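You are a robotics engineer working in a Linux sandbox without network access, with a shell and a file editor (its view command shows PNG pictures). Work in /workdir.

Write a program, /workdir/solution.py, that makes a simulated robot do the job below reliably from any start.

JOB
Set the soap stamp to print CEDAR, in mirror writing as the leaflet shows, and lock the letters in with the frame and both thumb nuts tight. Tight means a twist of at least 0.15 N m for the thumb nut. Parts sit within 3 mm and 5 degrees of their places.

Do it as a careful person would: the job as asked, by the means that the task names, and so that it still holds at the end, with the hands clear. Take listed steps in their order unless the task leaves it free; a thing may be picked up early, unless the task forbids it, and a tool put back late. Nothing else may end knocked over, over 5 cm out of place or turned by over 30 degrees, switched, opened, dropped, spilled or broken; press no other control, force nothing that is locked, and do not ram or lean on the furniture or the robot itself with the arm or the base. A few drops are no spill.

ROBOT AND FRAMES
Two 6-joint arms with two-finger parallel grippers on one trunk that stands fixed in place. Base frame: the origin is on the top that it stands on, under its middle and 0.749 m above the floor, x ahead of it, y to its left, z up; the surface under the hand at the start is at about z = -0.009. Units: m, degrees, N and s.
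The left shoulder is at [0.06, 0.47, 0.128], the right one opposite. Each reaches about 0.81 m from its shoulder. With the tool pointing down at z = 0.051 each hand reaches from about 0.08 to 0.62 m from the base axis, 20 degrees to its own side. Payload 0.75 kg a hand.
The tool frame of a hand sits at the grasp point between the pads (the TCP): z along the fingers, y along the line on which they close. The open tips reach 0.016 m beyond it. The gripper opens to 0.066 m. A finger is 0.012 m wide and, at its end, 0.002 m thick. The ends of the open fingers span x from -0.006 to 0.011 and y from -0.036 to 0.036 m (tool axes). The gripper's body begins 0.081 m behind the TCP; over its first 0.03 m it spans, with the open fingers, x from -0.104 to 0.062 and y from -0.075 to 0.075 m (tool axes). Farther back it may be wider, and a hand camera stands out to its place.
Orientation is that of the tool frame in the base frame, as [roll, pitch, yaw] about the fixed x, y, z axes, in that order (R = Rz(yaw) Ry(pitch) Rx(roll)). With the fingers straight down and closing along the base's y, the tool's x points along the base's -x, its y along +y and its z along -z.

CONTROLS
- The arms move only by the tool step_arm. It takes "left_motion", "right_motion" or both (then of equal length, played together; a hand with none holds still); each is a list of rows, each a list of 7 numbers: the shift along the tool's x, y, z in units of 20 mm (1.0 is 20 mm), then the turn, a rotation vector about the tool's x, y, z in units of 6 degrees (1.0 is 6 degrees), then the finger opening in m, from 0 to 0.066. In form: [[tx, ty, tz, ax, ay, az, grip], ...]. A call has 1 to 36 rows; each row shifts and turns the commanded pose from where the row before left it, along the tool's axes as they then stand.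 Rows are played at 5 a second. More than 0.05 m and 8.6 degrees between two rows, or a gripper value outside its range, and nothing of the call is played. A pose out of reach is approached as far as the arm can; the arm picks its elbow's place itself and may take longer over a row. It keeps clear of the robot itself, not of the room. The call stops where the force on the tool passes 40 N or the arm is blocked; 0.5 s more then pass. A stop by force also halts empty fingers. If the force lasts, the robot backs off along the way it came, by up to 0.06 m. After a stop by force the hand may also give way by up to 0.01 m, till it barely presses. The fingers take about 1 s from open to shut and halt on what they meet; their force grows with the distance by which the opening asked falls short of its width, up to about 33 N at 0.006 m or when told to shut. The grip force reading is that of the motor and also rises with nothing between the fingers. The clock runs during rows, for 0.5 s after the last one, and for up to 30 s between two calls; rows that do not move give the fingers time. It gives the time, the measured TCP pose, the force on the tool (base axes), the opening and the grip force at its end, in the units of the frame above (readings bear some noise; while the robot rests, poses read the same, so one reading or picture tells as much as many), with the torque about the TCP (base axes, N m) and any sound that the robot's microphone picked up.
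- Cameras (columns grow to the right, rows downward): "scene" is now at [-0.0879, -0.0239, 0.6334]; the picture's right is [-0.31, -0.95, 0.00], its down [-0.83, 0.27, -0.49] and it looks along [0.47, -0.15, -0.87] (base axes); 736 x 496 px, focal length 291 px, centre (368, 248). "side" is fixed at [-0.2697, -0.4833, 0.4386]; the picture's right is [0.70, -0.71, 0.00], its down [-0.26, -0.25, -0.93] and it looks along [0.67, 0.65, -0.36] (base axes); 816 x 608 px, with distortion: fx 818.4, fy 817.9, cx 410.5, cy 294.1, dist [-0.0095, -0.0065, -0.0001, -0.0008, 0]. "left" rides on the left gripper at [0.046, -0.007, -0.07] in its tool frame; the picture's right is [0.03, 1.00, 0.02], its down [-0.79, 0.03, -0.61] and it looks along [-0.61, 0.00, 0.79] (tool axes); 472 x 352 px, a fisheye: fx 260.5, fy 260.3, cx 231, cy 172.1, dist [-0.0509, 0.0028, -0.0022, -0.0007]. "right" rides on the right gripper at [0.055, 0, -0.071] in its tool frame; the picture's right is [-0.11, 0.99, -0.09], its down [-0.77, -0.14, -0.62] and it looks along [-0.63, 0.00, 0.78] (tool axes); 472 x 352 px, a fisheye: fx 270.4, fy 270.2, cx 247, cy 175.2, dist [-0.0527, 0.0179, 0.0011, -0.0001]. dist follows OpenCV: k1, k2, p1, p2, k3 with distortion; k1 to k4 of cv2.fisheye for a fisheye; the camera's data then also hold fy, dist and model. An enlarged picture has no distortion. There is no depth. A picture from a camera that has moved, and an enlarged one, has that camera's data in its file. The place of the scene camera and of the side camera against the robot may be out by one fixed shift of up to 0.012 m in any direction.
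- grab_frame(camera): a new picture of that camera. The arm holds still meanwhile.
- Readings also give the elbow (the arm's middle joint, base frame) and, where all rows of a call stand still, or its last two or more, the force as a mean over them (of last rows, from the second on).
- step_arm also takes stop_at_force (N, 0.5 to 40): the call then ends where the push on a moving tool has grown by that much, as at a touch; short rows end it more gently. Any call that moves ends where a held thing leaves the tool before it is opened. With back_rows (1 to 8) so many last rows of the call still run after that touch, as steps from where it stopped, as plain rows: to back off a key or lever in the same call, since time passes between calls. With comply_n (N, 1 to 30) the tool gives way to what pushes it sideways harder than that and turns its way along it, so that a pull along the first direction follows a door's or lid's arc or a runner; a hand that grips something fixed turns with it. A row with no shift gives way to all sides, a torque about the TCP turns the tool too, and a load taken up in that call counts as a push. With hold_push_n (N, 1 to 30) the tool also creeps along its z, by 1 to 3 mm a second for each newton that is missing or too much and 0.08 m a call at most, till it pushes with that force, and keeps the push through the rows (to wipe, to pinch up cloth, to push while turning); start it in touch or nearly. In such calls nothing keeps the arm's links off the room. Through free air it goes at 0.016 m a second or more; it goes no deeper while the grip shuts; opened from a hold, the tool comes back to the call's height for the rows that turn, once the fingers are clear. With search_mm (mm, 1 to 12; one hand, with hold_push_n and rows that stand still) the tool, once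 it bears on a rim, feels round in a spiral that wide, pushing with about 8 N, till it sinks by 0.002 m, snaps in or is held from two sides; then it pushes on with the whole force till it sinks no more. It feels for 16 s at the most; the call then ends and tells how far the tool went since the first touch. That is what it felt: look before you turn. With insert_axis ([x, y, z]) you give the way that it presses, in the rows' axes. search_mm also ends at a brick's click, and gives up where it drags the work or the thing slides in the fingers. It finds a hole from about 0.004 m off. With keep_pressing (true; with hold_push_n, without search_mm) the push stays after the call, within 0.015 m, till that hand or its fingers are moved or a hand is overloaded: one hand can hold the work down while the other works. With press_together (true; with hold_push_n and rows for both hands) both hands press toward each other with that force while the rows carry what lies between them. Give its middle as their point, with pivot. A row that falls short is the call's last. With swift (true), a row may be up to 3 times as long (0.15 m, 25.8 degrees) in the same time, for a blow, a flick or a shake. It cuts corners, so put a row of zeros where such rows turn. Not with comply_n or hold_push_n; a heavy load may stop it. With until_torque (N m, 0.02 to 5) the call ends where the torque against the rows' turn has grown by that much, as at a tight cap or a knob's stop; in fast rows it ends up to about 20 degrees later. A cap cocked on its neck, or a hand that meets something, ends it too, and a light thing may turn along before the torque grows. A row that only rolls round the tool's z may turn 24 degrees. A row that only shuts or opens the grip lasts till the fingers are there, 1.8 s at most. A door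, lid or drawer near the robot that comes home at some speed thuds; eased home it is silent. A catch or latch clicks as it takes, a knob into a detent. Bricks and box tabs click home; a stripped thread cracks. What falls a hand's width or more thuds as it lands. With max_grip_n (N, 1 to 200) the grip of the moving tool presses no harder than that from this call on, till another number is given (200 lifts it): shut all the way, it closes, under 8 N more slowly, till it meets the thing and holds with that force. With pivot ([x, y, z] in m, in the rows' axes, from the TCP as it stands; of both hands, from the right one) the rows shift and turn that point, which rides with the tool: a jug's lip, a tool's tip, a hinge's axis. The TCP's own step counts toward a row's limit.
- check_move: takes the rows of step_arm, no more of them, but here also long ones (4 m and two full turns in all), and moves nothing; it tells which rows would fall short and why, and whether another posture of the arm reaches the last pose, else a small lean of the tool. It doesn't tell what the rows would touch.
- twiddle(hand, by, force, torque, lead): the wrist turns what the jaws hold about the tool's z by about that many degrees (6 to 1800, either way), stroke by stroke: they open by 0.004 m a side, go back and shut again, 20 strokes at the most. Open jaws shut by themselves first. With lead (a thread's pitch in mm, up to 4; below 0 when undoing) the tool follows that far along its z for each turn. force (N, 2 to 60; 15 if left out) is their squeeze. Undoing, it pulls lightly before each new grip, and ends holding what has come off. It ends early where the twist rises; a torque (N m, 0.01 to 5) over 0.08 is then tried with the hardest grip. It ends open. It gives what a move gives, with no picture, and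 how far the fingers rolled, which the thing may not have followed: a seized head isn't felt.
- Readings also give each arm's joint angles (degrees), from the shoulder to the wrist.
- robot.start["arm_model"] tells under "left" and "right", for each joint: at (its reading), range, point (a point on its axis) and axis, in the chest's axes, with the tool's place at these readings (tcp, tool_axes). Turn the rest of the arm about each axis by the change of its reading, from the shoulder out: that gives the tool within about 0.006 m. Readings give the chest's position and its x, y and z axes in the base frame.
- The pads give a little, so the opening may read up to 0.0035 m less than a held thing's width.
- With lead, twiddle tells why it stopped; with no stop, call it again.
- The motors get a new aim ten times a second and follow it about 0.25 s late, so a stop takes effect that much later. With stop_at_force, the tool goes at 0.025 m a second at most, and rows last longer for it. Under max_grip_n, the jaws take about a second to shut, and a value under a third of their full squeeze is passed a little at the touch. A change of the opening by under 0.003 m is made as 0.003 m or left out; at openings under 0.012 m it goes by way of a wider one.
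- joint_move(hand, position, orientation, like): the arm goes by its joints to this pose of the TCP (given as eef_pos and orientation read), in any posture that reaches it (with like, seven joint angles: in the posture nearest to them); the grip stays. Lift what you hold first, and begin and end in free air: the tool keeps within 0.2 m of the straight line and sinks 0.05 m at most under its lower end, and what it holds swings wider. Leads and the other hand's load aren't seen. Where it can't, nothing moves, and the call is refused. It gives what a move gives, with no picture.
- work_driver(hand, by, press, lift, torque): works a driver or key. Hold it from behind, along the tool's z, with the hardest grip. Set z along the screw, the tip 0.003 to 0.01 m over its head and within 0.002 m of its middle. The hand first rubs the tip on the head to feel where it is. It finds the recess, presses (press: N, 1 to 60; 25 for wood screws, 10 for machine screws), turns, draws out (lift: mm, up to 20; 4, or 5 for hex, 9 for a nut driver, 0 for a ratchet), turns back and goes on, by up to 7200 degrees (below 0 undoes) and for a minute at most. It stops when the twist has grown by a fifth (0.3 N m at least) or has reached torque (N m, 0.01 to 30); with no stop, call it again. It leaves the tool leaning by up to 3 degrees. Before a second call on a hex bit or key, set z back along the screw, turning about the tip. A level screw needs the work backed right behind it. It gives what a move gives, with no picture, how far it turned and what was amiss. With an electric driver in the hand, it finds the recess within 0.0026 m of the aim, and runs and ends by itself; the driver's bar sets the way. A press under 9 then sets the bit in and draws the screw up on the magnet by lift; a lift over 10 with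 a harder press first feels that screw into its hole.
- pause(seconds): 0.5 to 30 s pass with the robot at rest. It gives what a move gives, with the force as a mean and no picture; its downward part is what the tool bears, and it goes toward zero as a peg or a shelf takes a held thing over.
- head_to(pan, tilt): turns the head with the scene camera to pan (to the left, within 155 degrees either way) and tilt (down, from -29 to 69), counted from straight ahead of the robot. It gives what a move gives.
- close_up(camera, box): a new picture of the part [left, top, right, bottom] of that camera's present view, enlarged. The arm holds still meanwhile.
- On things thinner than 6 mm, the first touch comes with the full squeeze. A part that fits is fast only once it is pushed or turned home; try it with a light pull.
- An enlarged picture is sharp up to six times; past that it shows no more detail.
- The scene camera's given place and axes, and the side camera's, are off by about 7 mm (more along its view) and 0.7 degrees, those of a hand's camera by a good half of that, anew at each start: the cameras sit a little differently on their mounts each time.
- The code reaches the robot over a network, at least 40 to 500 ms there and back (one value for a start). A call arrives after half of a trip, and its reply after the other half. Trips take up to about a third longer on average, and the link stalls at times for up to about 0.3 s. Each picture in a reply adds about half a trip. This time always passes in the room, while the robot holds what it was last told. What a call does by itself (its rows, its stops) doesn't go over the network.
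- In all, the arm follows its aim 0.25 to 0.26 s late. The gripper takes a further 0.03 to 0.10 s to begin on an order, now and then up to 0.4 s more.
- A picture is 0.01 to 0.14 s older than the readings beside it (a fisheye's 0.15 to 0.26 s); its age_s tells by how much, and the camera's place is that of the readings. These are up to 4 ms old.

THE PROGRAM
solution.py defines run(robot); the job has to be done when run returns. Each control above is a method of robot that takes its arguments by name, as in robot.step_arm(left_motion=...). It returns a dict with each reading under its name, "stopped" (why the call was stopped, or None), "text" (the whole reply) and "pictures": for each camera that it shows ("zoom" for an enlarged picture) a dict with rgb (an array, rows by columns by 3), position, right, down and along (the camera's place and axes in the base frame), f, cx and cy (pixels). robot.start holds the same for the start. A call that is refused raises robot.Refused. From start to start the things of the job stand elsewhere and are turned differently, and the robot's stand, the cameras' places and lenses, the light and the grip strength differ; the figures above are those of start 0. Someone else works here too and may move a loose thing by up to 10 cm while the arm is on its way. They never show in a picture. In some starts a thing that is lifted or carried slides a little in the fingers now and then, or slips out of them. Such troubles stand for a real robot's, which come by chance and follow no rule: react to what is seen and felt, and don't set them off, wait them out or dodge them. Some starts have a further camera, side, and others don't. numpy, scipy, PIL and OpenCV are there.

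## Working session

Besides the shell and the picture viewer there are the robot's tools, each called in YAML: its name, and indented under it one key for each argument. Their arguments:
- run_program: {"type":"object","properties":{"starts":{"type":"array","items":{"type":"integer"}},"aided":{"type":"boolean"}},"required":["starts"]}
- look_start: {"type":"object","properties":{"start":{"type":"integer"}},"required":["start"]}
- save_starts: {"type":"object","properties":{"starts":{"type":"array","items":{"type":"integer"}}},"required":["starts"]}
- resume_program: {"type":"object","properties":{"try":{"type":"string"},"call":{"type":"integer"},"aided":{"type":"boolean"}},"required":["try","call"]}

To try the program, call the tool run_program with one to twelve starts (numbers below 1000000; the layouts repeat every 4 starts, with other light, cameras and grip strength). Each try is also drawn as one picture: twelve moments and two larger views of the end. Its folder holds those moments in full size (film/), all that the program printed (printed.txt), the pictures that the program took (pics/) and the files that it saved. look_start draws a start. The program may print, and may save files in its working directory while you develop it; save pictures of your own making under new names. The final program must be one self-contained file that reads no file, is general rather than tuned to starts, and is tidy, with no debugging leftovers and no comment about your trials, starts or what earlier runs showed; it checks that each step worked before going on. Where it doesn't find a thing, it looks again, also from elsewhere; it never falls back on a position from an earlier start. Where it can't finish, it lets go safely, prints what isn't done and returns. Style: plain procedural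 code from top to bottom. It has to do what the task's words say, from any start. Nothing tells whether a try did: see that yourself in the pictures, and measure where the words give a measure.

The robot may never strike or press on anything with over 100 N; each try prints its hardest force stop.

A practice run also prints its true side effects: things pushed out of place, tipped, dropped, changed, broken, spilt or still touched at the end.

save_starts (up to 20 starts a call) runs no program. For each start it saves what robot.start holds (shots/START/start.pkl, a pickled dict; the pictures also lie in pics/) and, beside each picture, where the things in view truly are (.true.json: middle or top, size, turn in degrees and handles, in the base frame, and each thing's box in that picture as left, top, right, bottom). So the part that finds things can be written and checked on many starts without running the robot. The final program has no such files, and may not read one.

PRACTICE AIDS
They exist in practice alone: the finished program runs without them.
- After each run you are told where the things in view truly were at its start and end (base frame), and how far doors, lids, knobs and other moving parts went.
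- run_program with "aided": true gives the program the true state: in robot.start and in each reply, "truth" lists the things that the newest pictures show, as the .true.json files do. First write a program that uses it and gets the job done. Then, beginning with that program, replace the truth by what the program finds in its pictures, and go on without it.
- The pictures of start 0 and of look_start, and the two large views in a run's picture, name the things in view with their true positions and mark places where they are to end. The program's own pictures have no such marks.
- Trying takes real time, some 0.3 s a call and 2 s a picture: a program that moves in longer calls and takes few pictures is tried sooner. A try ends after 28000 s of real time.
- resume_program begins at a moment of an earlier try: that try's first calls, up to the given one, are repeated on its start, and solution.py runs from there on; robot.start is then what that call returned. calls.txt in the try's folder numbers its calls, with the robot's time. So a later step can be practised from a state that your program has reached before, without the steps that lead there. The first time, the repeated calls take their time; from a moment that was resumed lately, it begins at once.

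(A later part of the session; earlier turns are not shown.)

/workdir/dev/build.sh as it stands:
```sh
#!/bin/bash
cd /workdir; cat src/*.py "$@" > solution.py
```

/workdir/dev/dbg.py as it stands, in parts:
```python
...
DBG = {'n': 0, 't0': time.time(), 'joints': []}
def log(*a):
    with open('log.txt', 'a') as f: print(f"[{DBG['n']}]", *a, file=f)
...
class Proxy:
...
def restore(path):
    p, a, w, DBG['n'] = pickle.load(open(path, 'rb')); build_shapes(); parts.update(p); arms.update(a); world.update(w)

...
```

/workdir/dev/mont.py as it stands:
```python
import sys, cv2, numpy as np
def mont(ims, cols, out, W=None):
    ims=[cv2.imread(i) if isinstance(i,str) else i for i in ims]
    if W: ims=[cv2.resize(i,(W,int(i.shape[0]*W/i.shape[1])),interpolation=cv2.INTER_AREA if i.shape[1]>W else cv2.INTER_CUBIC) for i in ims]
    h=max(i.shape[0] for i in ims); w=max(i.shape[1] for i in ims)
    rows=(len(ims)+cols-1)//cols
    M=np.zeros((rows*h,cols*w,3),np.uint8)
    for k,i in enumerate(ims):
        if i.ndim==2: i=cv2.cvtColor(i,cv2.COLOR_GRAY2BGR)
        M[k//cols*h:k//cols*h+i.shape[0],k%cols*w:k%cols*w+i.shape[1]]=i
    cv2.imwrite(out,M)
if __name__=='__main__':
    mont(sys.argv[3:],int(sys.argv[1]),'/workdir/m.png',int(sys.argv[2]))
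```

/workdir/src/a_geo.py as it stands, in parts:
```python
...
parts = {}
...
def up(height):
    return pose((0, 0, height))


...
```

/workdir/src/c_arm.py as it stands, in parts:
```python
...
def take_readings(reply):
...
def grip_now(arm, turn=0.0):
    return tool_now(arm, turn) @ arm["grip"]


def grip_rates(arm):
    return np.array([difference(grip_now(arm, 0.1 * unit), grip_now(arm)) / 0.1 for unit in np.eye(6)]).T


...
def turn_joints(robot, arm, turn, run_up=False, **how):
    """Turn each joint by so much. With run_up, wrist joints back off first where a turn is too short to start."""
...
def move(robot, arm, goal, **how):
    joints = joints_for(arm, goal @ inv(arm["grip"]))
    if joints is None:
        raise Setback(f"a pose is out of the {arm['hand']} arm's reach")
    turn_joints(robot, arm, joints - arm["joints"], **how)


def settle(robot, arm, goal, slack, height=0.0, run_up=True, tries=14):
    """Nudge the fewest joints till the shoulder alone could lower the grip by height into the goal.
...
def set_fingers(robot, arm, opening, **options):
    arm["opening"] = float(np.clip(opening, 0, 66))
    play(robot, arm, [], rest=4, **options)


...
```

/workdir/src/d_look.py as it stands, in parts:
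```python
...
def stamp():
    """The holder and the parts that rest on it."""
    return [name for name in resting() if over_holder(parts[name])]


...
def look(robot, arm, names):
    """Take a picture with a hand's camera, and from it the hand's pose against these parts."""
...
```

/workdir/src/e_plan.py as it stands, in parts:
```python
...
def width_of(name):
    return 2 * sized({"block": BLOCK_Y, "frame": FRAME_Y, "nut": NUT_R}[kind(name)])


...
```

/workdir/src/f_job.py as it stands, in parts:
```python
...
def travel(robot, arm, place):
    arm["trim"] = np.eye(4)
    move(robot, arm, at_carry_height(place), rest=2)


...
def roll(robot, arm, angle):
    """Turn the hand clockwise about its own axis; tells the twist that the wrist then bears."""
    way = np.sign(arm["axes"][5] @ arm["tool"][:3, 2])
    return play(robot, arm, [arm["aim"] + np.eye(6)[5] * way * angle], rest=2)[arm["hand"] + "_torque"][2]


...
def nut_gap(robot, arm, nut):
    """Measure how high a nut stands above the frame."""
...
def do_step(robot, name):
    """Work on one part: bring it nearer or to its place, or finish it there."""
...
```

run_program:
  starts: [4,5,6,7]

```text
start 4: the program ran to its end; ended at 591 s after 401 calls; force stops 0; side effects: none; picture: runs/018_start4/film.png
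truly, at the start (base frame, m): stamp type holder middle [0.281, 0.026, 0.019], turned -107.0 degrees; letter r block middle [0.31, 0.158, 0.017], turned -57.0 degrees; letter a block middle [0.265, -0.122, 0.017], turned 119.0 degrees; letter d block middle [0.256, -0.176, 0.017], turned 78.0 degrees; letter e block middle [0.37, 0.213, 0.017], turned 83.0 degrees; letter c block middle [0.327, -0.139, 0.017], turned 162.0 degrees; keeper frame middle [0.377, 0.002, 0.01], turned 91.0 degrees; thumb nut middle [0.417, 0.154, 0.006], turned 110.0 degrees; thumb nut middle [0.359, -0.161, 0.006], turned -36.0 degrees; letter m block middle [0.31, -0.188, 0.017], turned -99.0 degrees; letter t block middle [0.361, 0.155, 0.017], turned -99.0 degrees; letter l block middle [0.304, 0.223, 0.017], turned -98.0 degrees; soap stamp kit board middle [0.332, 0.015, -0.001], turned -99.0 degrees; leaflet middle [0.606, 0.051, 0.124], turned -98.0 degrees
truly, at the end (base frame, m): stamp type holder middle [0.281, 0.026, 0.019], turned -107.0 degrees; letter r block middle [0.292, 0.061, 0.03], turned -107.0 degrees; letter a block middle [0.287, 0.043, 0.03], turned -107.0 degrees; letter d block middle [0.281, 0.025, 0.03], turned -107.0 degrees; letter e block middle [0.276, 0.007, 0.03], turned -107.0 degrees; letter c block middle [0.27, -0.011, 0.03], turned -107.0 degrees; keeper frame middle [0.281, 0.025, 0.026], turned 73.0 degrees; thumb nut middle [0.306, 0.088, 0.041], turned 114.0 degrees; thumb nut middle [0.359, -0.161, 0.006], turned -36.0 degrees; letter l block middle [0.304, 0.223, 0.017], turned -98.0 degrees; letter m block middle [0.31, -0.188, 0.017], turned -99.0 degrees; letter t block middle [0.361, 0.155, 0.017], turned -99.0 degrees
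Trying again: nut 1 is not seen on its stud
Trying again: no hand can bring nut 1 to its place
Trying again: no hand can bring nut 1 to its place
Trying again: no hand can bring nut 1 to its place
Trying again: no hand can bring nut 1 to its place
Trying again: no hand can bring nut 1 to its place
Trying again: no hand can bring nut 1 to its place
Trying again: no hand can bring nut 1 to its place
Trying again: no hand can bring nut 1 to its place
Trying again: no hand can bring nut 1 to its place
Trying again: no hand can bring nut 1 to its place
Trying again: no hand can bring nut 1 to its place
Trying again: no hand can bring nut 1 to its place
Trying again: no hand can bring nut 1 to its place
Trying again: no hand can bring nut 1 to its place
Trying again: no hand can bring nut 1 to its place
Trying again: no hand can bring nut 1 to its place
Trying again: no hand can bring nut 1 to its place
Not done: nut 1, nut 2
calls 401 real 685 cpu 88

start 5: the program ran to its end; ended at 2237 s after 1213 calls; force stops 0; side effects: none; picture: runs/018_start5/film.png
truly, at the start (base frame, m): stamp type holder middle [0.253, 0.128, 0.021], turned -98.0 degrees; letter r block middle [0.272, -0.016, 0.019], turned 74.0 degrees; letter a block middle [0.244, 0.229, 0.019], turned 59.0 degrees; letter d block middle [0.306, 0.287, 0.019], turned 2.0 degrees; letter e block middle [0.267, -0.052, 0.019], turned -21.0 degrees; letter c block middle [0.348, 0.012, 0.019], turned -168.0 degrees; keeper frame middle [0.357, 0.129, 0.014], turned 89.0 degrees; thumb nut middle [0.353, 0.283, 0.009], turned -70.0 degrees; thumb nut middle [0.408, 0.012, 0.009], turned -127.0 degrees; letter m block middle [0.344, -0.05, 0.019], turned -83.0 degrees; soap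 stamp kit board middle [0.314, 0.124, 0.003], turned -83.0 degrees; letter t block middle [0.307, 0.25, 0.019], turned -83.0 degrees; letter l block middle [0.23, 0.292, 0.019], turned -83.0 degrees; leaflet middle [0.597, 0.15, 0.128], turned -89.0 degrees
truly, at the end (base frame, m): stamp type holder middle [0.253, 0.128, 0.021], turned -99.0 degrees; letter r block middle [0.258, 0.161, 0.031], turned -99.0 degrees; letter a block middle [0.256, 0.145, 0.031], turned -99.0 degrees; letter d block middle [0.253, 0.129, 0.031], turned -99.0 degrees; letter e block middle [0.25, 0.112, 0.031], turned -99.0 degrees; letter c block middle [0.247, 0.095, 0.031], turned -101.0 degrees; keeper frame middle [0.253, 0.127, 0.027], turned 81.0 degrees; thumb nut middle [0.262, 0.184, 0.035], turned 62.0 degrees; thumb nut middle [0.244, 0.072, 0.035], turned 22.0 degrees; letter l block middle [0.23, 0.291, 0.019], turned -83.0 degrees; letter t block middle [0.308, 0.249, 0.019], turned -83.0 degrees; soap stamp kit board middle [0.314, 0.124, 0.003], turned -83.0 degrees; letter m block middle [0.344, -0.051, 0.019], turned -83.0 degrees; leaflet middle [0.597, 0.15, 0.128], turned -89.0 degrees
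Trying again: holder is not where it was
Trying again: holder is not where it was
Trying again: holder is not where it was
Trying again: holder is not where it was
Trying again: holder is not where it was
Trying again: holder is not where it was
Trying again: holder is not where it was
Trying again: holder is not where it was
Trying again: holder is not where it was
Trying again: holder is not where it was
Trying again: holder is not where it was
Trying again: holder is not where it was
Trying again: holder is not where it was
Trying again: holder is not where it was
The stamp is set to CEDAR, with the frame on and both nuts tight.
calls 1213 real 2897 cpu 97

start 6: the program ran to its end; ended at 1265 s after 848 calls; force stops 0; side effects: none; picture: runs/018_start6/film.png
truly, at the start (base frame, m): stamp type holder middle [0.228, 0.082, 0.021], turned -78.0 degrees; letter r block middle [0.25, -0.029, 0.02], turned -24.0 degrees; letter a block middle [0.213, 0.232, 0.02], turned -156.0 degrees; letter d block middle [0.24, -0.075, 0.02], turned 151.0 degrees; letter e block middle [0.287, 0.282, 0.02], turned -45.0 degrees; letter c block middle [0.316, -0.037, 0.02], turned -34.0 degrees; keeper frame middle [0.335, 0.1, 0.013], turned -92.0 degrees; thumb nut middle [0.347, 0.241, 0.009], turned 154.0 degrees; thumb nut middle [0.385, -0.041, 0.009], turned -154.0 degrees; letter t block middle [0.277, 0.228, 0.02], turned -84.0 degrees; letter l block middle [0.201, 0.276, 0.02], turned -84.0 degrees; leaflet middle [0.541, 0.176, 0.127], turned -85.0 degrees; soap stamp kit board middle [0.283, 0.093, 0.002], turned -84.0 degrees; letter m block middle [0.311, -0.095, 0.02], turned -84.0 degrees
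truly, at the end (base frame, m): stamp type holder middle [0.228, 0.082, 0.021], turned -78.0 degrees; letter r block middle [0.22, 0.121, 0.033], turned -78.0 degrees; letter a block middle [0.224, 0.102, 0.033], turned -78.0 degrees; letter d block middle [0.228, 0.084, 0.033], turned -78.0 degrees; letter e block middle [0.232, 0.065, 0.033], turned -78.0 degrees; letter c block middle [0.236, 0.047, 0.033], turned -78.0 degrees; keeper frame middle [0.229, 0.082, 0.029], turned -78.0 degrees; thumb nut middle [0.347, 0.241, 0.009], turned 154.0 degrees; thumb nut middle [0.246, 0.024, 0.044], turned 148.0 degrees; letter l block middle [0.201, 0.276, 0.02], turned -84.0 degrees; letter t block middle [0.277, 0.228, 0.02], turned -84.0 degrees; letter m block middle [0.311, -0.095, 0.02], turned -84.0 degrees; soap stamp kit board middle [0.283, 0.093, 0.002], turned -84.0 degrees
truly, parts that move: top checkout drawer slides from 0 (shut) to 384 (open) mm: 0 at the start, 0 to 0 on the way, 0 at the end
Trying again: nut 1 is not seen on its stud
Trying again: nut 1 is not where it was
Trying again: nut 1 is not where it was
Trying again: nut 1 is not found
Trying again: nut 1 is not found
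Trying again: nut 1 is not found
Trying again: nut 1 is not found
Trying again: nut 1 is not found
Trying again: nut 1 is not found
Trying again: nut 1 is not where it was
Trying again: nut 1 is not found
Trying again: nut 1 is not found
Trying again: nut 1 is not found
Trying again: nut 1 is not found
Trying again: nut 1 is not where it was
Trying again: nut 1 is not found
Not done: nut 1, nut 2
calls 848 real 1293 cpu 101

start 7: the program ran to its end; ended at 1190 s after 521 calls; force stops 0; side effects: none; picture: runs/018_start7/film.png
truly, at the start (base frame, m): stamp type holder middle [0.302, -0.005, 0.018], turned -99.0 degrees; letter r block middle [0.324, 0.126, 0.017], turned -129.0 degrees; letter a block middle [0.277, -0.18, 0.017], turned -142.0 degrees; letter d block middle [0.36, -0.132, 0.017], turned -109.0 degrees; letter e block middle [0.287, -0.117, 0.017], turned 3.0 degrees; letter c block middle [0.392, 0.173, 0.017], turned -168.0 degrees; keeper frame middle [0.4, -0.003, 0.01], turned 80.0 degrees; thumb nut middle [0.432, 0.14, 0.005], turned 129.0 degrees; thumb nut middle [0.4, -0.16, 0.005], turned 11.0 degrees; letter m block middle [0.342, -0.186, 0.017], turned -96.0 degrees; letter t block middle [0.375, 0.132, 0.017], turned -96.0 degrees; soap stamp kit board middle [0.354, 0.001, -0.002], turned -96.0 degrees; letter l block middle [0.315, 0.193, 0.017], turned -96.0 degrees; leaflet middle [0.614, -0.002, 0.123], turned -93.0 degrees
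truly, at the end (base frame, m): stamp type holder middle [0.302, -0.005, 0.018], turned -99.0 degrees; letter r block middle [0.308, 0.033, 0.029], turned -99.0 degrees; letter a block middle [0.305, 0.013, 0.029], turned -99.0 degrees; letter d block middle [0.302, -0.005, 0.029], turned -99.0 degrees; letter e block middle [0.299, -0.024, 0.029], turned -99.0 degrees; letter c block middle [0.296, -0.043, 0.029], turned -99.0 degrees; keeper frame middle [0.302, -0.005, 0.025], turned -99.0 degrees; thumb nut middle [0.312, 0.059, 0.035], turned -151.0 degrees; thumb nut middle [0.292, -0.068, 0.035], turned -10.0 degrees; letter l block middle [0.315, 0.193, 0.017], turned -96.0 degrees; letter m block middle [0.342, -0.186, 0.017], turned -96.0 degrees; letter t block middle [0.375, 0.132, 0.017], turned -96.0 degrees
The stamp is set to CEDAR, with the frame on and both nuts tight.
calls 521 real 1278 cpu 45
```

```bash
cd /workdir; for d in runs/018_*; do echo == $d; cat $d/printed.txt | cut -c1-200 | tail -30; done
```

```text
== runs/018_start4
Trying again: nut 1 is not seen on its stud
Trying again: no hand can bring nut 1 to its place
Trying again: no hand can bring nut 1 to its place
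Trying again: no hand can bring nut 1 to its place
Trying again: no hand can bring nut 1 to its place
Trying again: no hand can bring nut 1 to its place
Trying again: no hand can bring nut 1 to its place
Trying again: no hand can bring nut 1 to its place
Trying again: no hand can bring nut 1 to its place
Trying again: no hand can bring nut 1 to its place
Trying again: no hand can bring nut 1 to its place
Trying again: no hand can bring nut 1 to its place
Trying again: no hand can bring nut 1 to its place
Trying again: no hand can bring nut 1 to its place
Trying again: no hand can bring nut 1 to its place
Trying again: no hand can bring nut 1 to its place
Trying again: no hand can bring nut 1 to its place
Trying again: no hand can bring nut 1 to its place
Not done: nut 1, nut 2
calls 401 real 685 cpu 88
== runs/018_start5
Trying again: holder is not where it was
Trying again: holder is not where it was
Trying again: holder is not where it was
Trying again: holder is not where it was
Trying again: holder is not where it was
Trying again: holder is not where it was
Trying again: holder is not where it was
Trying again: holder is not where it was
Trying again: holder is not where it was
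Trying again: holder is not where it was
Trying again: holder is not where it was
Trying again: holder is not where it was
Trying again: holder is not where it was
Trying again: holder is not where it was
The stamp is set to CEDAR, with the frame on and both nuts tight.
calls 1213 real 2897 cpu 97
== runs/018_start6
Trying again: nut 1 is not seen on its stud
Trying again: nut 1 is not where it was
Trying again: nut 1 is not where it was
Trying again: nut 1 is not found
Trying again: nut 1 is not found
Trying again: nut 1 is not found
Trying again: nut 1 is not found
Trying again: nut 1 is not found
Trying again: nut 1 is not found
Trying again: nut 1 is not where it was
Trying again: nut 1 is not found
Trying again: nut 1 is not found
Trying again: nut 1 is not found
Trying again: nut 1 is not found
Trying again: nut 1 is not where it was
Trying again: nut 1 is not found
Not done: nut 1, nut 2
calls 848 real 1293 cpu 101
== runs/018_start7
The stamp is set to CEDAR, with the frame on and both nuts tight.
calls 521 real 1278 cpu 45
```

```bash
cd /workdir; for s in 4 6 7; do echo == $s; awk '/PLAN nut 1/{f=1} f{print; n++} n>24{exit}' runs/018_start$s/log.txt | grep -v "\] move" | cut -c1-190; done; ls runs/018_start4/v0[23]*
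```

```text
== 4
[290] PLAN nut 1 left lean 0 from [415.3  160.73   0.  ] 40 to [301.67  94.74  37.46] 101
[292] sight nut 1 0.84 [418.33 162.61   3.16   0.02   0.08  40.  ]
[294] sight nut 1 0.91 [419.19 162.95   2.91   0.12   0.17  40.  ]
[296] settle 1 calls 0.7 [-0.42  0.05  0.05  0.15  0.06  0.28]
[297] fingers 0 gap 26.0 16.2
[302]    grip [ 1.51 -0.17 -1.71 -0.51 -0.25  0.67]
[302] look holder 0.96 trim [-0.15 -0.99 -0.49  0.06  0.04 -0.05] held 0.93 [-62.34   1.02  56.56   0.87  -0.12  27.38]
[304]    grip [ 1.67 -0.14 -1.19 -0.41 -0.19  1.91]
[304] look holder 0.98 trim [-0.5  -0.72 -0.25  0.08  0.03 -0.11] held 0.89 [-61.29  -0.28  45.34  -0.11  -0.69  28.44]
[312] settle 8 calls 0.66 [-0.89 -0.2   3.4   0.07  0.08  0.11]
[315] sink 3 0.95 [-63.38   0.58  38.41  -0.32   0.25  27.19] [-5.1, 7.8, 5.4]
[316]    roll 54.0 -0.01 0.08 26.0
[317] fingers 37.8 gap 38.0 0.2
[318] look holder 0.94 trim [-1.9  -0.33  0.08  0.02 -0.43 -0.33]
[318] nut_gap setback nut 1 is not seen on its stud
[318] do_step setback nut 1 is not seen on its stud
== 6
[341] PLAN nut 1 right lean 0 from [383.66 -38.77   0.  ] -40 to [239.49  20.73  38.27] -51
[343] sight nut 1 0.9 [383.97 -38.78   0.87   0.12  -0.04 -40.  ]
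[345] sight nut 1 0.98 [384.03 -38.83   0.98   0.11   0.02 -40.  ]
[348] settle 2 calls 0.78 [ 0.29 -0.72  0.26 -0.2   0.09 -0.01]
[349] fingers 0 gap 26.6 15.7
[354]    grip [-0.42  0.23 -0.69  0.83 -0.32  0.63]
[354] look holder 0.97 trim [ 0.32  0.38  0.36 -0.35 -0.03  0.03] held 0.92 [60.86 -1.62 59.81  1.17  0.32 28.38]
[356]    grip [-0.12  0.34 -0.3   1.13 -0.54  1.27]
[356] look holder 0.94 trim [ 0.16  0.32  0.44 -0.44 -0.17  0.08] held 0.92 [63.99  2.4  48.56  0.9   0.1  27.49]
[367] settle 11 calls 1.09 [-0.57  0.01  3.94 -0.11  0.35  0.23]
[370] sink 3 2.35 [64.1   0.85 40.62 -0.26  0.25 27.14] [-4.1, -9.3, 5.6]
[371]    roll 54.0 0.01 -0.29 25.9
[372] fingers 38.4 gap 38.1 0.0
[373] look holder 0.8 trim [ 0.04  0.23  0.21 -0.36  0.02 -0.16]
[373] nut_gap setback nut 1 is not seen on its stud
[373] do_step setback nut 1 is not seen on its stud
== 7
[281] PLAN nut 1 left lean 0 from [422.77 149.44   0.  ] 40 to [303.59  69.12  37.95] 107
[283] sight nut 1 0.83 [424.21 150.16   1.97   0.07   0.19  40.  ]
[285] sight nut 1 0.97 [424.08 150.09   1.74   0.14   0.23  40.  ]
[288] settle 2 calls 0.46 [ 0.24  0.61 -0.63  0.27  0.08 -0.06]
[289] fingers 0 gap 26.5 16.1
[294]    grip [-1.15 -0.02 -0.34 -0.52 -0.33 -0.42]
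[294] look holder 0.94 trim [ 0.42  0.36 -0.35 -0.16  0.37 -0.2 ] held 0.93 [-60.81   0.31  60.36   0.29  -0.47  26.32]
[296]    grip [-1.07 -0.02 -0.26 -0.47 -0.54 -0.35]
[296] look holder 0.96 trim [ 0.27  0.25 -0.43 -0.02  0.22 -0.15] held 0.95 [-63.     1.73  46.58   0.26  -0.4   27.  ]
[298] settle 2 calls 0.56 [-0.26  0.07  3.09  0.05  0.38  0.18]
[301] sink 3 0.87 [-64.47   0.01  38.82  -0.17  -0.11  27.17] [-6.5, 10.6, 4.1]
[302]    roll 54.0 0.11 0.55 26.5
[303] fingers 38.2 gap 38.8 0.0
[304] look holder 0.92 trim [-0.09  0.37  0.27  0.07 -0.29  0.18]
[304] NUT gap 9.94 0.95 [-64.64   0.01  39.79] hand [  2.04  -0.56  -5.22   0.19   0.01 -52.95]
[308] settle 4 calls 1.25 [-0.84 -1.15  0.76 -0.21  0.25 -0.6 ]
[310] look holder 0.97 trim [ 0.42  0.01  0.02  0.08  0.13 -0.14]
runs/018_start4/v0204.jpg
runs/018_start4/v0206.jpg
runs/018_start4/v0214.jpg
runs/018_start4/v0220.jpg
runs/018_start4/v0226.jpg
runs/018_start4/v0234.jpg
runs/018_start4/v0241.jpg
runs/018_start4/v0243.jpg
runs/018_start4/v0251.jpg
runs/018_start4/v0253.jpg
runs/018_start4/v0259.jpg
runs/018_start4/v0268.jpg
runs/018_start4/v0278.jpg
runs/018_start4/v0280.jpg
runs/018_start4/v0285.jpg
runs/018_start4/v0292.jpg
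runs/018_start4/v0294.jpg
runs/018_start4/v0302.jpg
runs/018_start4/v0304.jpg
runs/018_start4/v0318.jpg
```

```bash
cd /workdir; python3 dev/mont.py 4 400 runs/018_start4/v0294.jpg runs/018_start4/v0302.jpg runs/018_start4/v0304.jpg runs/018_start4/v0318.jpg runs/018_start6/v0345.jpg runs/018_start6/v0356.jpg runs/018_start6/v0373.jpg runs/018_start7/v0304.jpg; for s in 5 7; do echo == $s; awk '/PLAN nut/{f=1} f' runs/018_start$s/log.txt | grep -E "PLAN|sink|roll 54|TWIST|setback|NUT" | cut -c1-130 | awk '/NUT/{printf "%s ", $4; next} {print}' | grep -v do_step; done
```

```text
== 5
[889] PLAN nut 1 left lean 0 from [400.51  21.03   0.  ] 20 to [239.83  79.53  32.89] 109
[914] sink 3 -2.38 [56.37  0.33 30.5   0.37 -0.16 26.85] [-1.3, 0.0, 11.6]
[915]    roll 54.0 0.06 0.35 23.2
6.61 6.19 6.3 5.68 4.92 4.49 4.24 3.59 3.03 2.76 2.37 1.55 1.18 1.16 0.62 0.63 0.96 [977] TWIST 15 0.19
0.91 [991] TWIST 15 0.1
0.59 [1004] TWIST 17 0.15
0.86 [1020] TWIST 19 0.15
0.67 [1032] TWIST 21 0.2
0.81 [1047] TWIST 23 0.26
[1054] PLAN nut 2 left lean 0 from [345.08 288.29   0.  ] 40 to [254.04 190.58  32.89] 109
[1071] sink 1 0.47 [-55.71  -0.04  33.36  -0.17   0.32  27.05] [0.7, 0.2, 5.9]
[1072]    roll 54.0 0.09 0.89 22.8
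6.61 6.51 5.46 5.06 4.7 4.22 3.66 3.27 2.87 2.51 1.54 1.02 0.65 0.39 0.34 0.44 [1142] TWIST 15 0.19
0.01 [1155] TWIST 15 0.13
0.21 [1167] TWIST 17 0.14
0.1 [1180] TWIST 19 0.08
-0.01 [1193] TWIST 21 0.08
-0.07 [1206] TWIST 23 0.26
== 7
[281] PLAN nut 1 left lean 0 from [422.77 149.44   0.  ] 40 to [303.59  69.12  37.95] 107
[301] sink 3 0.87 [-64.47   0.01  38.82  -0.17  -0.11  27.17] [-6.5, 10.6, 4.1]
[302]    roll 54.0 0.11 0.55 26.5
9.94 9.31 8.75 7.93 7.6 6.53 6.14 5.39 4.58 4.11 3.76 3.23 2.35 1.64 1.33 0.89 0.79 0.55 0.61 [373] TWIST 15 0.17
0.87 [388] TWIST 15 0.16
0.99 [402] TWIST 17 0.24
[409] PLAN nut 2 right lean 0 from [ 389.2  -149.04    0.  ] -40 to [281.92 -57.58  37.95] -73
[433] sink 3 2.38 [63.59  0.42 40.33  0.47  0.05 27.38] [-1.5, -1.1, 11.9]
[434]    roll 54.0 0.01 -0.4 25.8
9.9 9.24 8.86 8.4 7.58 7.03 6.2 5.74 5.04 4.54 3.6 3.17 2.44 1.98 1.33 1.12 1.13 1.17 [514] TWIST 15 0.22
```

View /workdir/m.png

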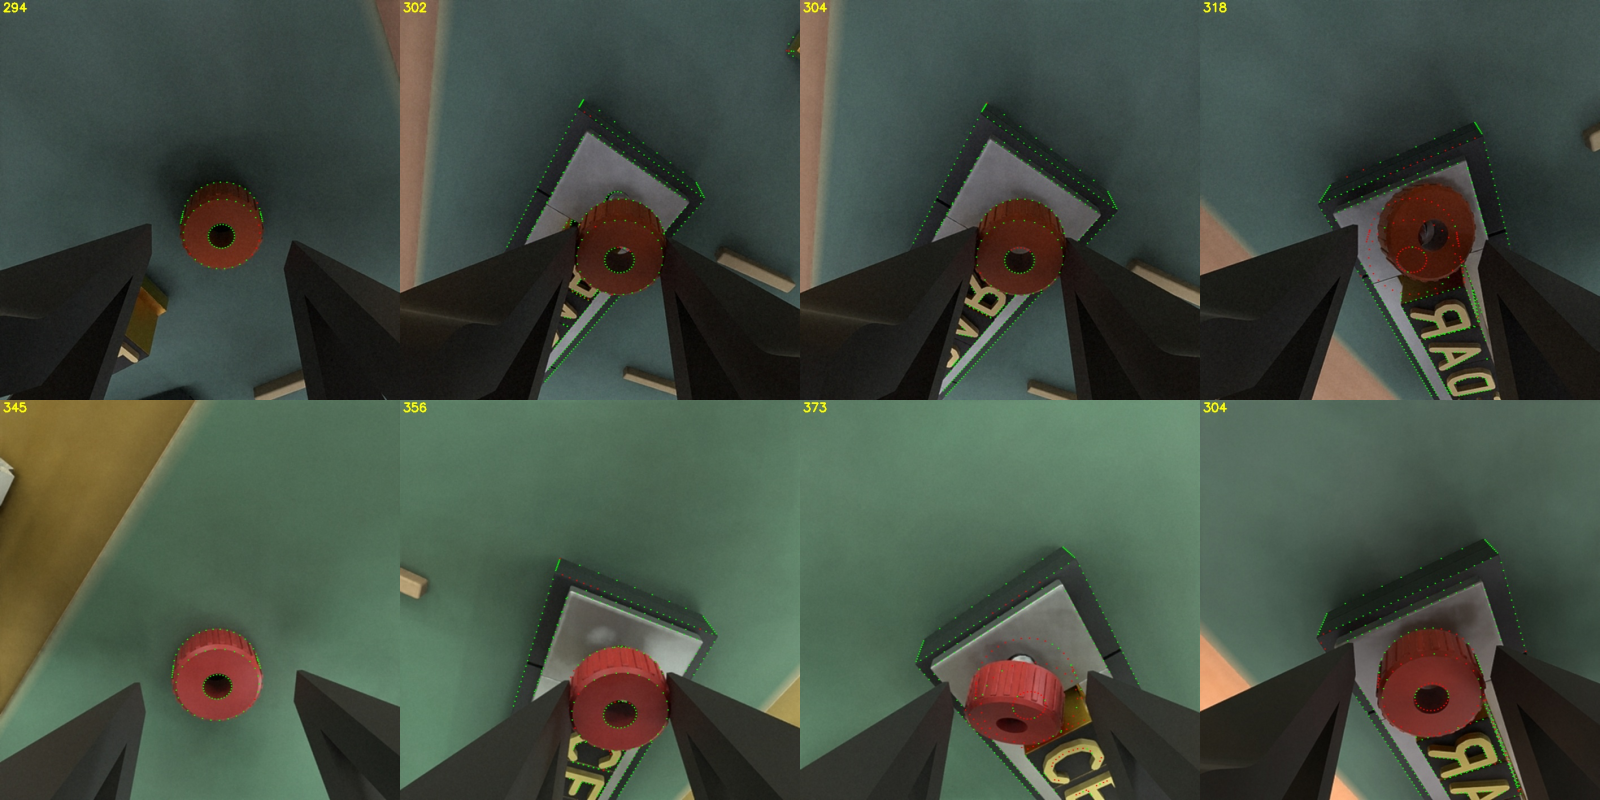

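```bash
cd /workdir; ls runs/018_start4/*.pkl runs/018_start6/*.pkl | tr '\n' ' '; cat > dev/e8.py <<'EOF'
def tr(r): return [(t['yaw'], t['tilt'], t['centre']) for t in r.get('truth', []) if ('nut' in t['name'] and t['centre'][2] > 0.02) or 'holder' in t['name']]
def start_nut(robot, arm, nut, goal):
    h = arm['hand']
    def st(tag):
        r = DBG['last']; log('###', tag, r[h + '_contact_force'], r[h + '_torque'], arm['joints'] - arm['aim'])
        look(robot, arm, stamp()); log('   truth', tr(DBG['last']))
    travel(robot, arm, goal)
    look(robot, arm, stamp())
    move(robot, arm, up(6) @ goal, pace=8.0)
    look(robot, arm, stamp())
    settle(robot, arm, goal, [0.5, 0.5, 1.6, 1, 1, 3], 3.5)
    st('settled')
    for _ in range(3):
        depth = grip_now(arm)[2, 3] - goal[2, 3]
        if depth > 0.6:
            turn_joints(robot, arm, np.eye(6)[1] * (depth + 0.3) / -grip_rates(arm)[2, 1], pace=4.0); st('sink')
    for k in range(6):
        roll(robot, arm, 9); st('roll')
    parts[nut], arm["held"] = goal, None
    set_fingers(robot, arm, width_of(nut) + 10)
    log('   truth', tr(DBG['last']))
def screw_nut(robot, arm, nut): nut_gap(robot, arm, nut)
def run(robot):
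    robot = Proxy(robot); restore('/workdir/runs/018_start4/state_290.pkl'); take_readings(robot.start)
    do_step(robot, 'nut 1')
EOF
dev/build.sh dev/dbg.py dev/e8.py
```

```text
runs/018_start4/joints.pkl runs/018_start4/state_105.pkl runs/018_start4/state_148.pkl runs/018_start4/state_202.pkl runs/018_start4/state_239.pkl runs/018_start4/state_290.pkl runs/018_start4/state_31.pkl runs/018_start4/state_329.pkl runs/018_start4/state_337.pkl runs/018_start4/state_341.pkl runs/018_start4/state_345.pkl runs/018_start4/state_349.pkl runs/018_start4/state_353.pkl runs/018_start4/state_357.pkl runs/018_start4/state_361.pkl runs/018_start4/state_365.pkl runs/018_start4/state_369.pkl runs/018_start4/state_373.pkl runs/018_start4/state_377.pkl runs/018_start4/state_381.pkl runs/018_start4/state_389.pkl runs/018_start4/state_393.pkl runs/018_start4/state_397.pkl runs/018_start4/state_401.pkl runs/018_start4/state_69.pkl runs/018_start6/joints.pkl runs/018_start6/state_123.pkl runs/018_start6/state_150.pkl runs/018_start6/state_183.pkl runs/018_start6/state_218.pkl runs/018_start6/state_253.pkl runs/018_start6/state_292.pkl runs/018_start6/state_31.pkl runs/018_start6/state_341.pkl runs/018_start6/state_384.pkl runs/018_start6/state_405.pkl runs/018_start6/state_645.pkl runs/018_start6/state_810.pkl runs/018_start6/state_90.pkl 
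```

resume_program:
  try: "018_start4"
  call: 290
  aided: true

```text
start 4: the program ran to its end; ended at 512 s after 38 calls; force stops 0; side effects: the hand isn't clear of wj stamp frame; picture: runs/019_start4/film.png
truly, at the start (base frame, m): stamp type holder middle [0.281, 0.026, 0.019], turned -107.0 degrees; letter r block middle [0.31, 0.158, 0.017], turned -57.0 degrees; letter a block middle [0.265, -0.122, 0.017], turned 119.0 degrees; letter d block middle [0.256, -0.176, 0.017], turned 78.0 degrees; letter e block middle [0.37, 0.213, 0.017], turned 83.0 degrees; letter c block middle [0.327, -0.139, 0.017], turned 162.0 degrees; keeper frame middle [0.377, 0.002, 0.01], turned 91.0 degrees; thumb nut middle [0.417, 0.154, 0.006], turned 110.0 degrees; thumb nut middle [0.359, -0.161, 0.006], turned -36.0 degrees; letter m block middle [0.31, -0.188, 0.017], turned -99.0 degrees; letter t block middle [0.361, 0.155, 0.017], turned -99.0 degrees; letter l block middle [0.304, 0.223, 0.017], turned -98.0 degrees; soap stamp kit board middle [0.332, 0.015, -0.001], turned -99.0 degrees; leaflet middle [0.606, 0.051, 0.124], turned -98.0 degrees
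truly, at the end (base frame, m): stamp type holder middle [0.281, 0.026, 0.019], turned -107.0 degrees; letter r block middle [0.292, 0.061, 0.03], turned -107.0 degrees; letter a block middle [0.287, 0.043, 0.03], turned -107.0 degrees; letter d block middle [0.281, 0.025, 0.03], turned -107.0 degrees; letter e block middle [0.276, 0.007, 0.03], turned -107.0 degrees; letter c block middle [0.27, -0.011, 0.03], turned -107.0 degrees; keeper frame middle [0.281, 0.025, 0.026], turned 73.0 degrees; thumb nut middle [0.3, 0.088, 0.043], turned 120.0 degrees; thumb nut middle [0.359, -0.161, 0.006], turned -36.0 degrees; letter t block middle [0.361, 0.155, 0.017], turned -99.0 degrees; soap stamp kit board middle [0.332, 0.015, -0.001], turned -99.0 degrees; letter l block middle [0.304, 0.223, 0.017], turned -98.0 degrees; letter m block middle [0.31, -0.188, 0.017], turned -99.0 degrees; leaflet middle [0.606, 0.051, 0.124], turned -98.0 degrees
```

```bash
cd /workdir; grep -v "\] move" runs/019_start4/log.txt | cut -c1-190
```

```text
[290] PLAN nut 1 left lean 0 from [415.3  160.73   0.  ] 40 to [301.67  94.74  37.46] 101
[292] sight nut 1 0.79 [418.28 162.62   3.26  -0.02   0.18  40.  ]
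[294] sight nut 1 0.92 [419.39 162.61   2.83  -0.     0.29  40.  ]
[297] settle 2 calls 0.51 [-0.09  0.66 -0.61  0.48  0.12  0.07]
[298] fingers 0 gap 26.0 16.3
[303]    grip [-0.17  0.15 -0.67  0.27 -0.32  1.53]
[303] look holder 0.96 trim [-0.26 -0.94 -0.46  0.03  0.08 -0.08] held 0.86 [-60.7    2.04  57.71  -0.    -0.02  28.28]
[305]    grip [-0.12 -0.02 -0.43 -0.46 -0.09  1.48]
[305] look holder 0.98 trim [-0.5  -0.91 -0.08  0.06  0.06 -0.12] held 0.89 [-63.04   0.75  45.56   1.25  -0.37  27.04]
[307] settle 2 calls 0.36 [-0.58 -0.36  2.93 -0.39  0.55  0.3 ]
[307] ### settled [1.2, -2.3, -1.2] [0.26, 0.21, 0.02] [ 0.18  1.12  0.42 -0.07  0.23 -0.17]
[308]    grip [-0.11 -0.01 -0.33 -0.52  0.09 -0.33]
[308] look holder 0.99 trim [-0.34 -0.74  0.11  0.08  0.02 -0.08] held 0.87 [-63.26   0.69  40.68   0.66  -0.59  25.53]
[308]    truth [(-107.0, 0, [0.281, 0.026, 0.019]), (170.0, 1, [0.301, 0.087, 0.046])]
[309] ### sink [-3.5, 5.6, 1.5] [-0.13, 0.1, 0.02] [ 0.13  0.22  0.42 -0.13 -0.22 -0.06]
[310]    grip [ 0.39  0.1  -0.56  0.22 -0.67  0.15]
[310] look holder 0.98 trim [-0.64 -0.86  0.12  0.17  0.16 -0.16] held 0.9 [-63.4   -0.08  38.08  -0.57   0.2   26.08]
[310]    truth [(-107.0, 0, [0.281, 0.026, 0.019]), (173.0, 0, [0.3, 0.088, 0.044])]
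[311] ### sink [-3.6, 6.2, 2.3] [-0.34, -0.09, -0.01] [ 0.14  0.17  0.43 -0.17 -0.17 -0.1 ]
[312]    grip [ 0.4   0.08 -0.53  0.06 -0.62  0.24]
[312] look holder 0.99 trim [-0.64 -0.95  0.12  0.17  0.17 -0.14] held 0.86 [-63.41  -0.06  38.11  -0.42   0.19  26.19]
[312]    truth [(-107.0, 0, [0.281, 0.026, 0.019]), (173.0, 0, [0.3, 0.088, 0.044])]
[313] ### sink [-0.7, 0.8, 4.7] [0.13, 0.21, 0.04] [ 0.16  0.03  0.42 -0.26 -0.17 -0.1 ]
[314]    grip [ 0.39  0.05 -0.55  0.04 -0.63  1.68]
[314] look holder 0.98 trim [-0.76 -1.    0.15  0.15  0.2  -0.09] held 0.86 [-63.43  -0.02  38.11  -0.37   0.23  27.64]
[314]    truth [(-107.0, 0, [0.281, 0.026, 0.019]), (173.0, 0, [0.3, 0.088, 0.044])]
[315]    roll 9 -0.01 0.38 25.8
[315] ### roll [-2.4, 2.9, 4.8] [-0.04, -0.07, -0.01] [ 0.08  0.02  0.42 -0.07 -0.18  0.38]
[316]    grip [ 0.43  0.04 -0.49 -0.02 -0.77  1.73]
[316] look holder 0.97 trim [-0.95 -0.93  0.12  0.21  0.12 -0.2 ] held 0.89 [-63.5   -0.04  38.18  -0.32   0.32  19.21]
[316]    truth [(-107.0, 0, [0.281, 0.026, 0.019]), (165.0, 0, [0.3, 0.088, 0.043])]
[317]    roll 9 -0.02 0.39 25.8
[317] ### roll [-3.1, 5.5, 3.9] [-0.1, -0.09, -0.02] [ 0.05  0.06  0.37  0.02 -0.15  0.39]
[318]    grip [ 0.38  0.09 -0.5   0.21 -0.68 -0.06]
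[318] look holder 0.94 trim [-1.09 -0.75  0.21  0.17  0.14 -0.33] held 0.93 [-63.52  -0.06  38.2   -0.54   0.11   8.34]
[318]    truth [(-107.0, 0, [0.281, 0.026, 0.019]), (156.0, 0, [0.3, 0.088, 0.043])]
[319]    roll 9 -0.02 -0.01 25.8
[319] ### roll [-2.6, 4.0, 3.3] [-0.02, -0.05, -0.02] [-0.01  0.05  0.38  0.14 -0.14 -0.01]
[320]    grip [ 0.41  0.01 -0.5  -0.09 -0.83  0.59]
[320] look holder 0.93 trim [-1.38 -0.81  0.17  0.2  -0.01 -0.23] held 0.89 [-63.55   0.03  38.17  -0.09   0.26  -0.19]
[320]    truth [(-107.0, 0, [0.281, 0.026, 0.019]), (147.0, 0, [0.3, 0.088, 0.043])]
[321]    roll 9 -0.01 0.29 25.8
[321] ### roll [-2.4, 3.4, 2.6] [-0.15, -0.12, -0.01] [-0.    0.09  0.36  0.14 -0.13  0.29]
[322]    grip [ 0.39  0.06 -0.46  0.21 -0.74  0.2 ]
[322] look holder 0.97 trim [-1.53 -0.67  0.28  0.12 -0.13 -0.29] held 0.89 [-63.54  -0.01  38.14  -0.18   0.15  -9.34]
[322]    truth [(-107.0, 0, [0.281, 0.026, 0.019]), (138.0, 0, [0.3, 0.088, 0.043])]
[323]    roll 9 0.02 0.18 25.8
[323] ### roll [-3.8, 4.6, 2.5] [-0.18, -0.22, 0.02] [ 0.    0.09  0.36  0.14 -0.13  0.18]
[324]    grip [ 0.38  0.12 -0.39  0.76 -0.37  1.05]
[324] look holder 0.96 trim [-1.76 -0.55  0.24  0.09 -0.28 -0.29] held 0.87 [-63.56  -0.07  38.17  -0.54  -0.08 -17.61]
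[324]    truth [(-107.0, 0, [0.281, 0.026, 0.019]), (129.0, 0, [0.3, 0.088, 0.043])]
[325]    roll 9 0.02 -0.0 25.8
[325] ### roll [-3.5, 5.2, 1.7] [-0.21, -0.2, 0.02] [ 0.03  0.09  0.36  0.06 -0.13 -0.  ]
[326]    grip [ 0.29  0.09 -0.58  0.56 -0.65 -0.67]
[326] look holder 0.98 trim [-2.01 -0.51  0.18  0.06 -0.42 -0.29] held 0.93 [-63.44  -0.02  37.91  -0.01   0.32 -28.56]
[326]    truth [(-107.0, 0, [0.281, 0.026, 0.019]), (120.0, 0, [0.3, 0.088, 0.043])]
[327] fingers 37.8 gap 37.8 0.0
[327]    truth [(-107.0, 0, [0.281, 0.026, 0.019]), (120.0, 0, [0.3, 0.088, 0.043])]
[328] look holder 0.95 trim [-1.88 -0.42  0.32  0.06 -0.34 -0.31]
[328] NUT gap 8.48 0.88 [-63.4    0.04  37.95] hand [  0.95  -0.08  -2.2    0.25  -0.64 -55.53]
[328] DONE nut 1 False 38
```

```bash
cd /workdir; grep -E "PLAN|look setback|DONE" runs/018_start5/log.txt | cut -c1-120 | head -50; for s in 4 5 6 7; do echo; echo $s; grep -E "look holder" runs/018_start$s/log.txt | awk '{printf "%s ", $4}'; done
```

```text
[31] PLAN C left lean 0 from [341.19  21.45   0.  ] 13 to [242.84 102.28  11.39] 82
[63] DONE C True 32
[68] PLAN E left lean 0 from [262.7  -42.77   0.  ] 160 to [245.16 118.44  11.39] 82
[97] DONE E True 29
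[102] PLAN D left lean 0 from [298.91 291.48   0.  ] -178 to [247.46 134.63  11.39] 82
[151] DONE D False 49
[156] PLAN D left lean 0 from [247.76 137.05  11.39] 81 to [247.48 134.62  11.39] 82
[185] DONE D True 29
[190] PLAN A left lean 0 from [237.61 234.68   0.  ] 59 to [249.75 150.83  11.39] -98
[222] DONE A True 32
[227] PLAN R left lean 0 from [266.77  -7.24   0.  ] -106 to [252.05 167.05  11.39] 82
[271] DONE R True 44
[276] PLAN frame left lean 0 from [349.9  135.82   7.93] 89 to [247.59 134.59  20.74] 82
[377] look setback holder is not where it was
[399] PLAN frame left lean 0 from [352.66 133.39   7.93] 89 to [247.65 134.48  20.74] 82
[412] look setback holder is not where it was
[432] PLAN frame left lean 0 from [345.06 135.17   7.93] 89 to [247.65 134.48  20.74] 82
[444] look setback holder is not where it was
[464] PLAN frame left lean 0 from [346.93 135.89   7.93] 89 to [247.65 134.47  20.74] 82
[477] look setback holder is not where it was
[497] PLAN frame left lean 0 from [348.07 135.92   7.93] 89 to [247.66 134.47  20.74] 82
[509] look setback holder is not where it was
[529] PLAN frame left lean 0 from [348.81 134.96   7.93] 89 to [247.66 134.48  20.74] 82
[543] look setback holder is not where it was
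[563] PLAN frame left lean 0 from [346.16 133.54   7.93] 89 to [247.66 134.47  20.74] 82
[591] look setback holder is not where it was
[613] PLAN frame left lean 0 from [347.69 136.06   7.93] 89 to [247.66 134.48  20.74] 82
[627] look setback holder is not where it was
[647] PLAN frame left lean 0 from [348.92 135.13   7.93] 89 to [247.65 134.49  20.74] 82
[661] look setback holder is not where it was
[681] PLAN frame left lean 0 from [347.21 136.14   7.93] 89 to [247.66 134.49  20.74] 82
[694] look setback holder is not where it was
[714] PLAN frame left lean 0 from [347.13 134.82   7.93] 89 to [247.66 134.48  20.74] 82
[727] look setback holder is not where it was
[747] PLAN frame left lean 0 from [349.14 133.67   7.93] 89 to [247.66 134.48  20.74] 82
[759] look setback holder is not where it was
[779] PLAN frame left lean 0 from [347.96 135.71   7.93] 90 to [247.65 134.48  20.74] 82
[791] look setback holder is not where it was
[811] PLAN frame left lean 0 from [348.22 135.03   7.93] 89 to [247.66 134.49  20.74] 82
[823] look setback holder is not where it was
[843] PLAN frame left lean 0 from [346.05 133.99   7.93] 89 to [247.66 134.49  20.74] 82
[884] DONE frame True 41
[889] PLAN nut 1 left lean 0 from [400.51  21.03   0.  ] 20 to [239.83  79.53  32.89] 109
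[1047] DONE nut 1 True 158
[1054] PLAN nut 2 left lean 0 from [345.08 288.29   0.  ] 40 to [254.04 190.58  32.89] 109
[1206] DONE nut 2 True 152

4
0.9 0.83 0.83 0.95 0.99 0.96 0.91 1.0 0.89 0.88 0.85 0.99 0.93 0.92 0.91 0.96 0.95 0.94 0.92 0.97 0.89 0.89 0.84 0.84 0.78 0.8 0.96 0.96 0.98 0.94 
5
0.96 0.99 0.98 0.97 0.93 0.97 0.95 0.99 0.93 0.95 0.95 0.99 0.89 0.94 0.96 0.99 0.87 0.91 0.89 0.97 0.9 0.94 0.85 0.94 0.89 0.87 0.77 0.78 0.75 0.71 0.69 0.67 0.66 0.66 0.65 0.68 0.66 0.65 0.7 0.97 0.86 0.92 0.83 0.76 0.77 0.77 0.78 0.84 0.75 0.72 0.77 0.75 0.85 0.78 0.81 0.84 0.79 0.75 0.72 0.72 0.66 0.65 0.68 0.67 0.92 0.9 0.84 0.92 0.91 0.9 0.91 0.9 0.92 0.9 0.9 0.91 0.89 0.89 0.9 0.89 0.89 0.86 0.89 0.9 0.91 0.88 0.9 
6
0.94 0.88 0.9 0.95 0.96 0.92 0.91 0.97 0.98 0.97 0.96 0.97 0.91 0.93 0.99 0.95 0.94 0.96 0.99 0.94 0.88 0.9 0.96 0.93 0.92 0.86 0.95 0.9 0.86 0.8 0.74 0.73 0.71 0.96 0.97 0.94 0.8 
7
0.98 0.97 0.93 0.99 0.95 0.91 0.86 0.97 0.9 0.91 0.88 1.0 0.87 0.87 0.88 0.99 0.96 0.93 0.78 0.95 0.87 0.86 0.82 0.89 0.86 0.98 0.94 0.96 0.92 0.97 0.96 0.96 0.95 0.95 0.97 0.96 0.95 0.95 0.94 0.97 0.95 0.94 0.92 0.93 0.94 0.93 0.93 0.93 0.93 0.94 0.95 0.85 0.93 0.93 0.94 0.92 0.92 0.9 0.9 0.93 0.92 0.92 0.91 0.9 0.94 0.93 0.88 0.88 0.88 
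```

```bash
cd /workdir; awk '/^\[276\] PLAN/{f=1} /^\[377\]/{exit} f' runs/018_start5/log.txt | grep -v "\] move" | cut -c1-170 | head -48; d=runs/018_start5; python3 dev/mont.py 3 530 $(ls $d/v0*.jpg | awk -F'v0' '{n=$2+0} n>285 && n<=377' | sed -n '1p;3p;6p;10p') $d/v0377.jpg $d/v0412.jpg
```

```text
[276] PLAN frame left lean 0 from [349.9  135.82   7.93] 89 to [247.59 134.59  20.74] 82
[278] sight frame 0.92 [351.27 136.51  10.88   0.18  -0.03  89.25]
[280] sight frame 0.91 [351.53 136.61   9.91   0.19  -0.16  89.35]
[282] settle 1 calls 0.74 [-0.84 -0.45  1.05  0.09  0.21 -0.02]
[283] fingers 0 gap 39.9 22.3
[288]    grip [-0.23  0.1  -1.08 -0.86  0.42  0.14]
[288] look holder 0.89 trim [ 0.71  0.8  -1.93 -0.37  0.28 -0.05] held 0.94 [ 2.61  4.26 50.78  1.04 -1.87  0.46]
[290]    grip [-0.24  0.09 -1.11 -0.55  0.45  0.13]
[290] look holder 0.87 trim [ 0.46  1.06 -1.64 -0.08  0.54 -0.1 ] held 0.95 [-1.73  0.48 45.74 -0.56  0.68 -0.01]
[296] settle 6 calls 0.85 [-0.85 -0.7   4.17 -0.56  0.33  0.16]
[299] sink 3 2.24 [ 0.06  0.91 39.14  0.17  0.14 -0.06] [-4.0, 7.3, 9.7]
[300]    grip [-0.24  0.17 -0.68  0.6   0.3   0.16]
[300] look holder 0.77 trim [ 0.44  0.83 -0.52  0.85  0.85  0.06] held 0.94 [ 0.05  0.78 40.73 -1.42  1.18  0.13]
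[314] settle 14 calls 4.54 [-1.98 -0.2   3.84 -0.11  0.84  0.23]
[315] sink 1 0.53 [ 0.57 -0.03 37.42 -0.37 -0.23  0.19] [-1.5, 3.0, 4.7]
[316]    grip [ 0.08  0.16 -0.43  1.1  -5.12  0.25]
[316] look holder 0.78 trim [ 0.46  0.96 -1.19  0.27  0.41 -0.18] held 0.93 [ 0.29  0.17 36.96 -0.35  4.67  0.07]
[329] settle 13 calls 1.3 [-0.13 -0.04  3.46 -0.37  0.29 -0.12]
[332] sink 3 1.67 [-0.53 -0.61 38.57 -0.07  0.13 -0.19] [-2.9, 4.0, 13.1]
[333]    grip [ 0.1   0.02  0.33 -1.83 -5.43  0.29]
[333] look holder 0.75 trim [ 0.03  0.85 -1.2   0.14  0.99 -0.81] held 0.95 [-0.39 -1.03 39.29  2.31  0.2  -0.64]
[347] settle 14 calls 4.57 [ 0.78 -0.74  4.13 -0.46  0.65 -0.18]
[350] sink 3 2.41 [-1.    0.93 39.3   0.03 -0.17 -0.15] [-0.7, 3.9, 10.5]
[351]    grip [ 0.09  0.12  0.92  0.18 -5.7   0.16]
[351] look holder 0.71 trim [ 0.46  0.78 -1.14  0.18  0.92 -0.42] held 0.96 [-1.09  1.29 40.   -1.91  0.16  0.01]
[365] settle 14 calls 0.34 [-0.46 -0.54  3.83 -0.62  0.39 -0.09]
[366] sink 1 -1.84 [-0.48  0.49 35.05  0.11  0.36  0.17] [-0.6, -0.7, 4.1]
[367]    grip [ 0.12  0.13  1.02  0.7  -5.86  0.19]
[367] look holder 0.69 trim [ 0.05  1.98  0.46  0.94  1.34 -0.84] held 0.94 [-1.8  -0.12 36.75 -0.93  1.21 -0.26]
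[368] settle 1 calls 0.89 [-0.97 -0.4   5.25  0.03  0.46 -0.36]
[371] sink 3 -0.06 [ 1.14  0.58 28.8  -0.69  0.39 -0.47] [-1.6, 0.3, 13.1]
[372]    grip [-0.31  0.21  6.1   1.32 -6.38  0.36]
[372] look holder 0.67 trim [-0.41  2.08  1.31  1.33  2.31 -0.8 ] held 0.94 [ 1.1   0.11 34.82 -2.33  1.17 -0.28]
[373] settle 1 calls 0.75 [-0.84 -0.    2.5   0.01  0.27 -0.29]
[376] sink 3 1.76 [-0.04 -0.35 30.62 -0.14  0.02 -0.23] [0.0, 0.6, 21.3]
```

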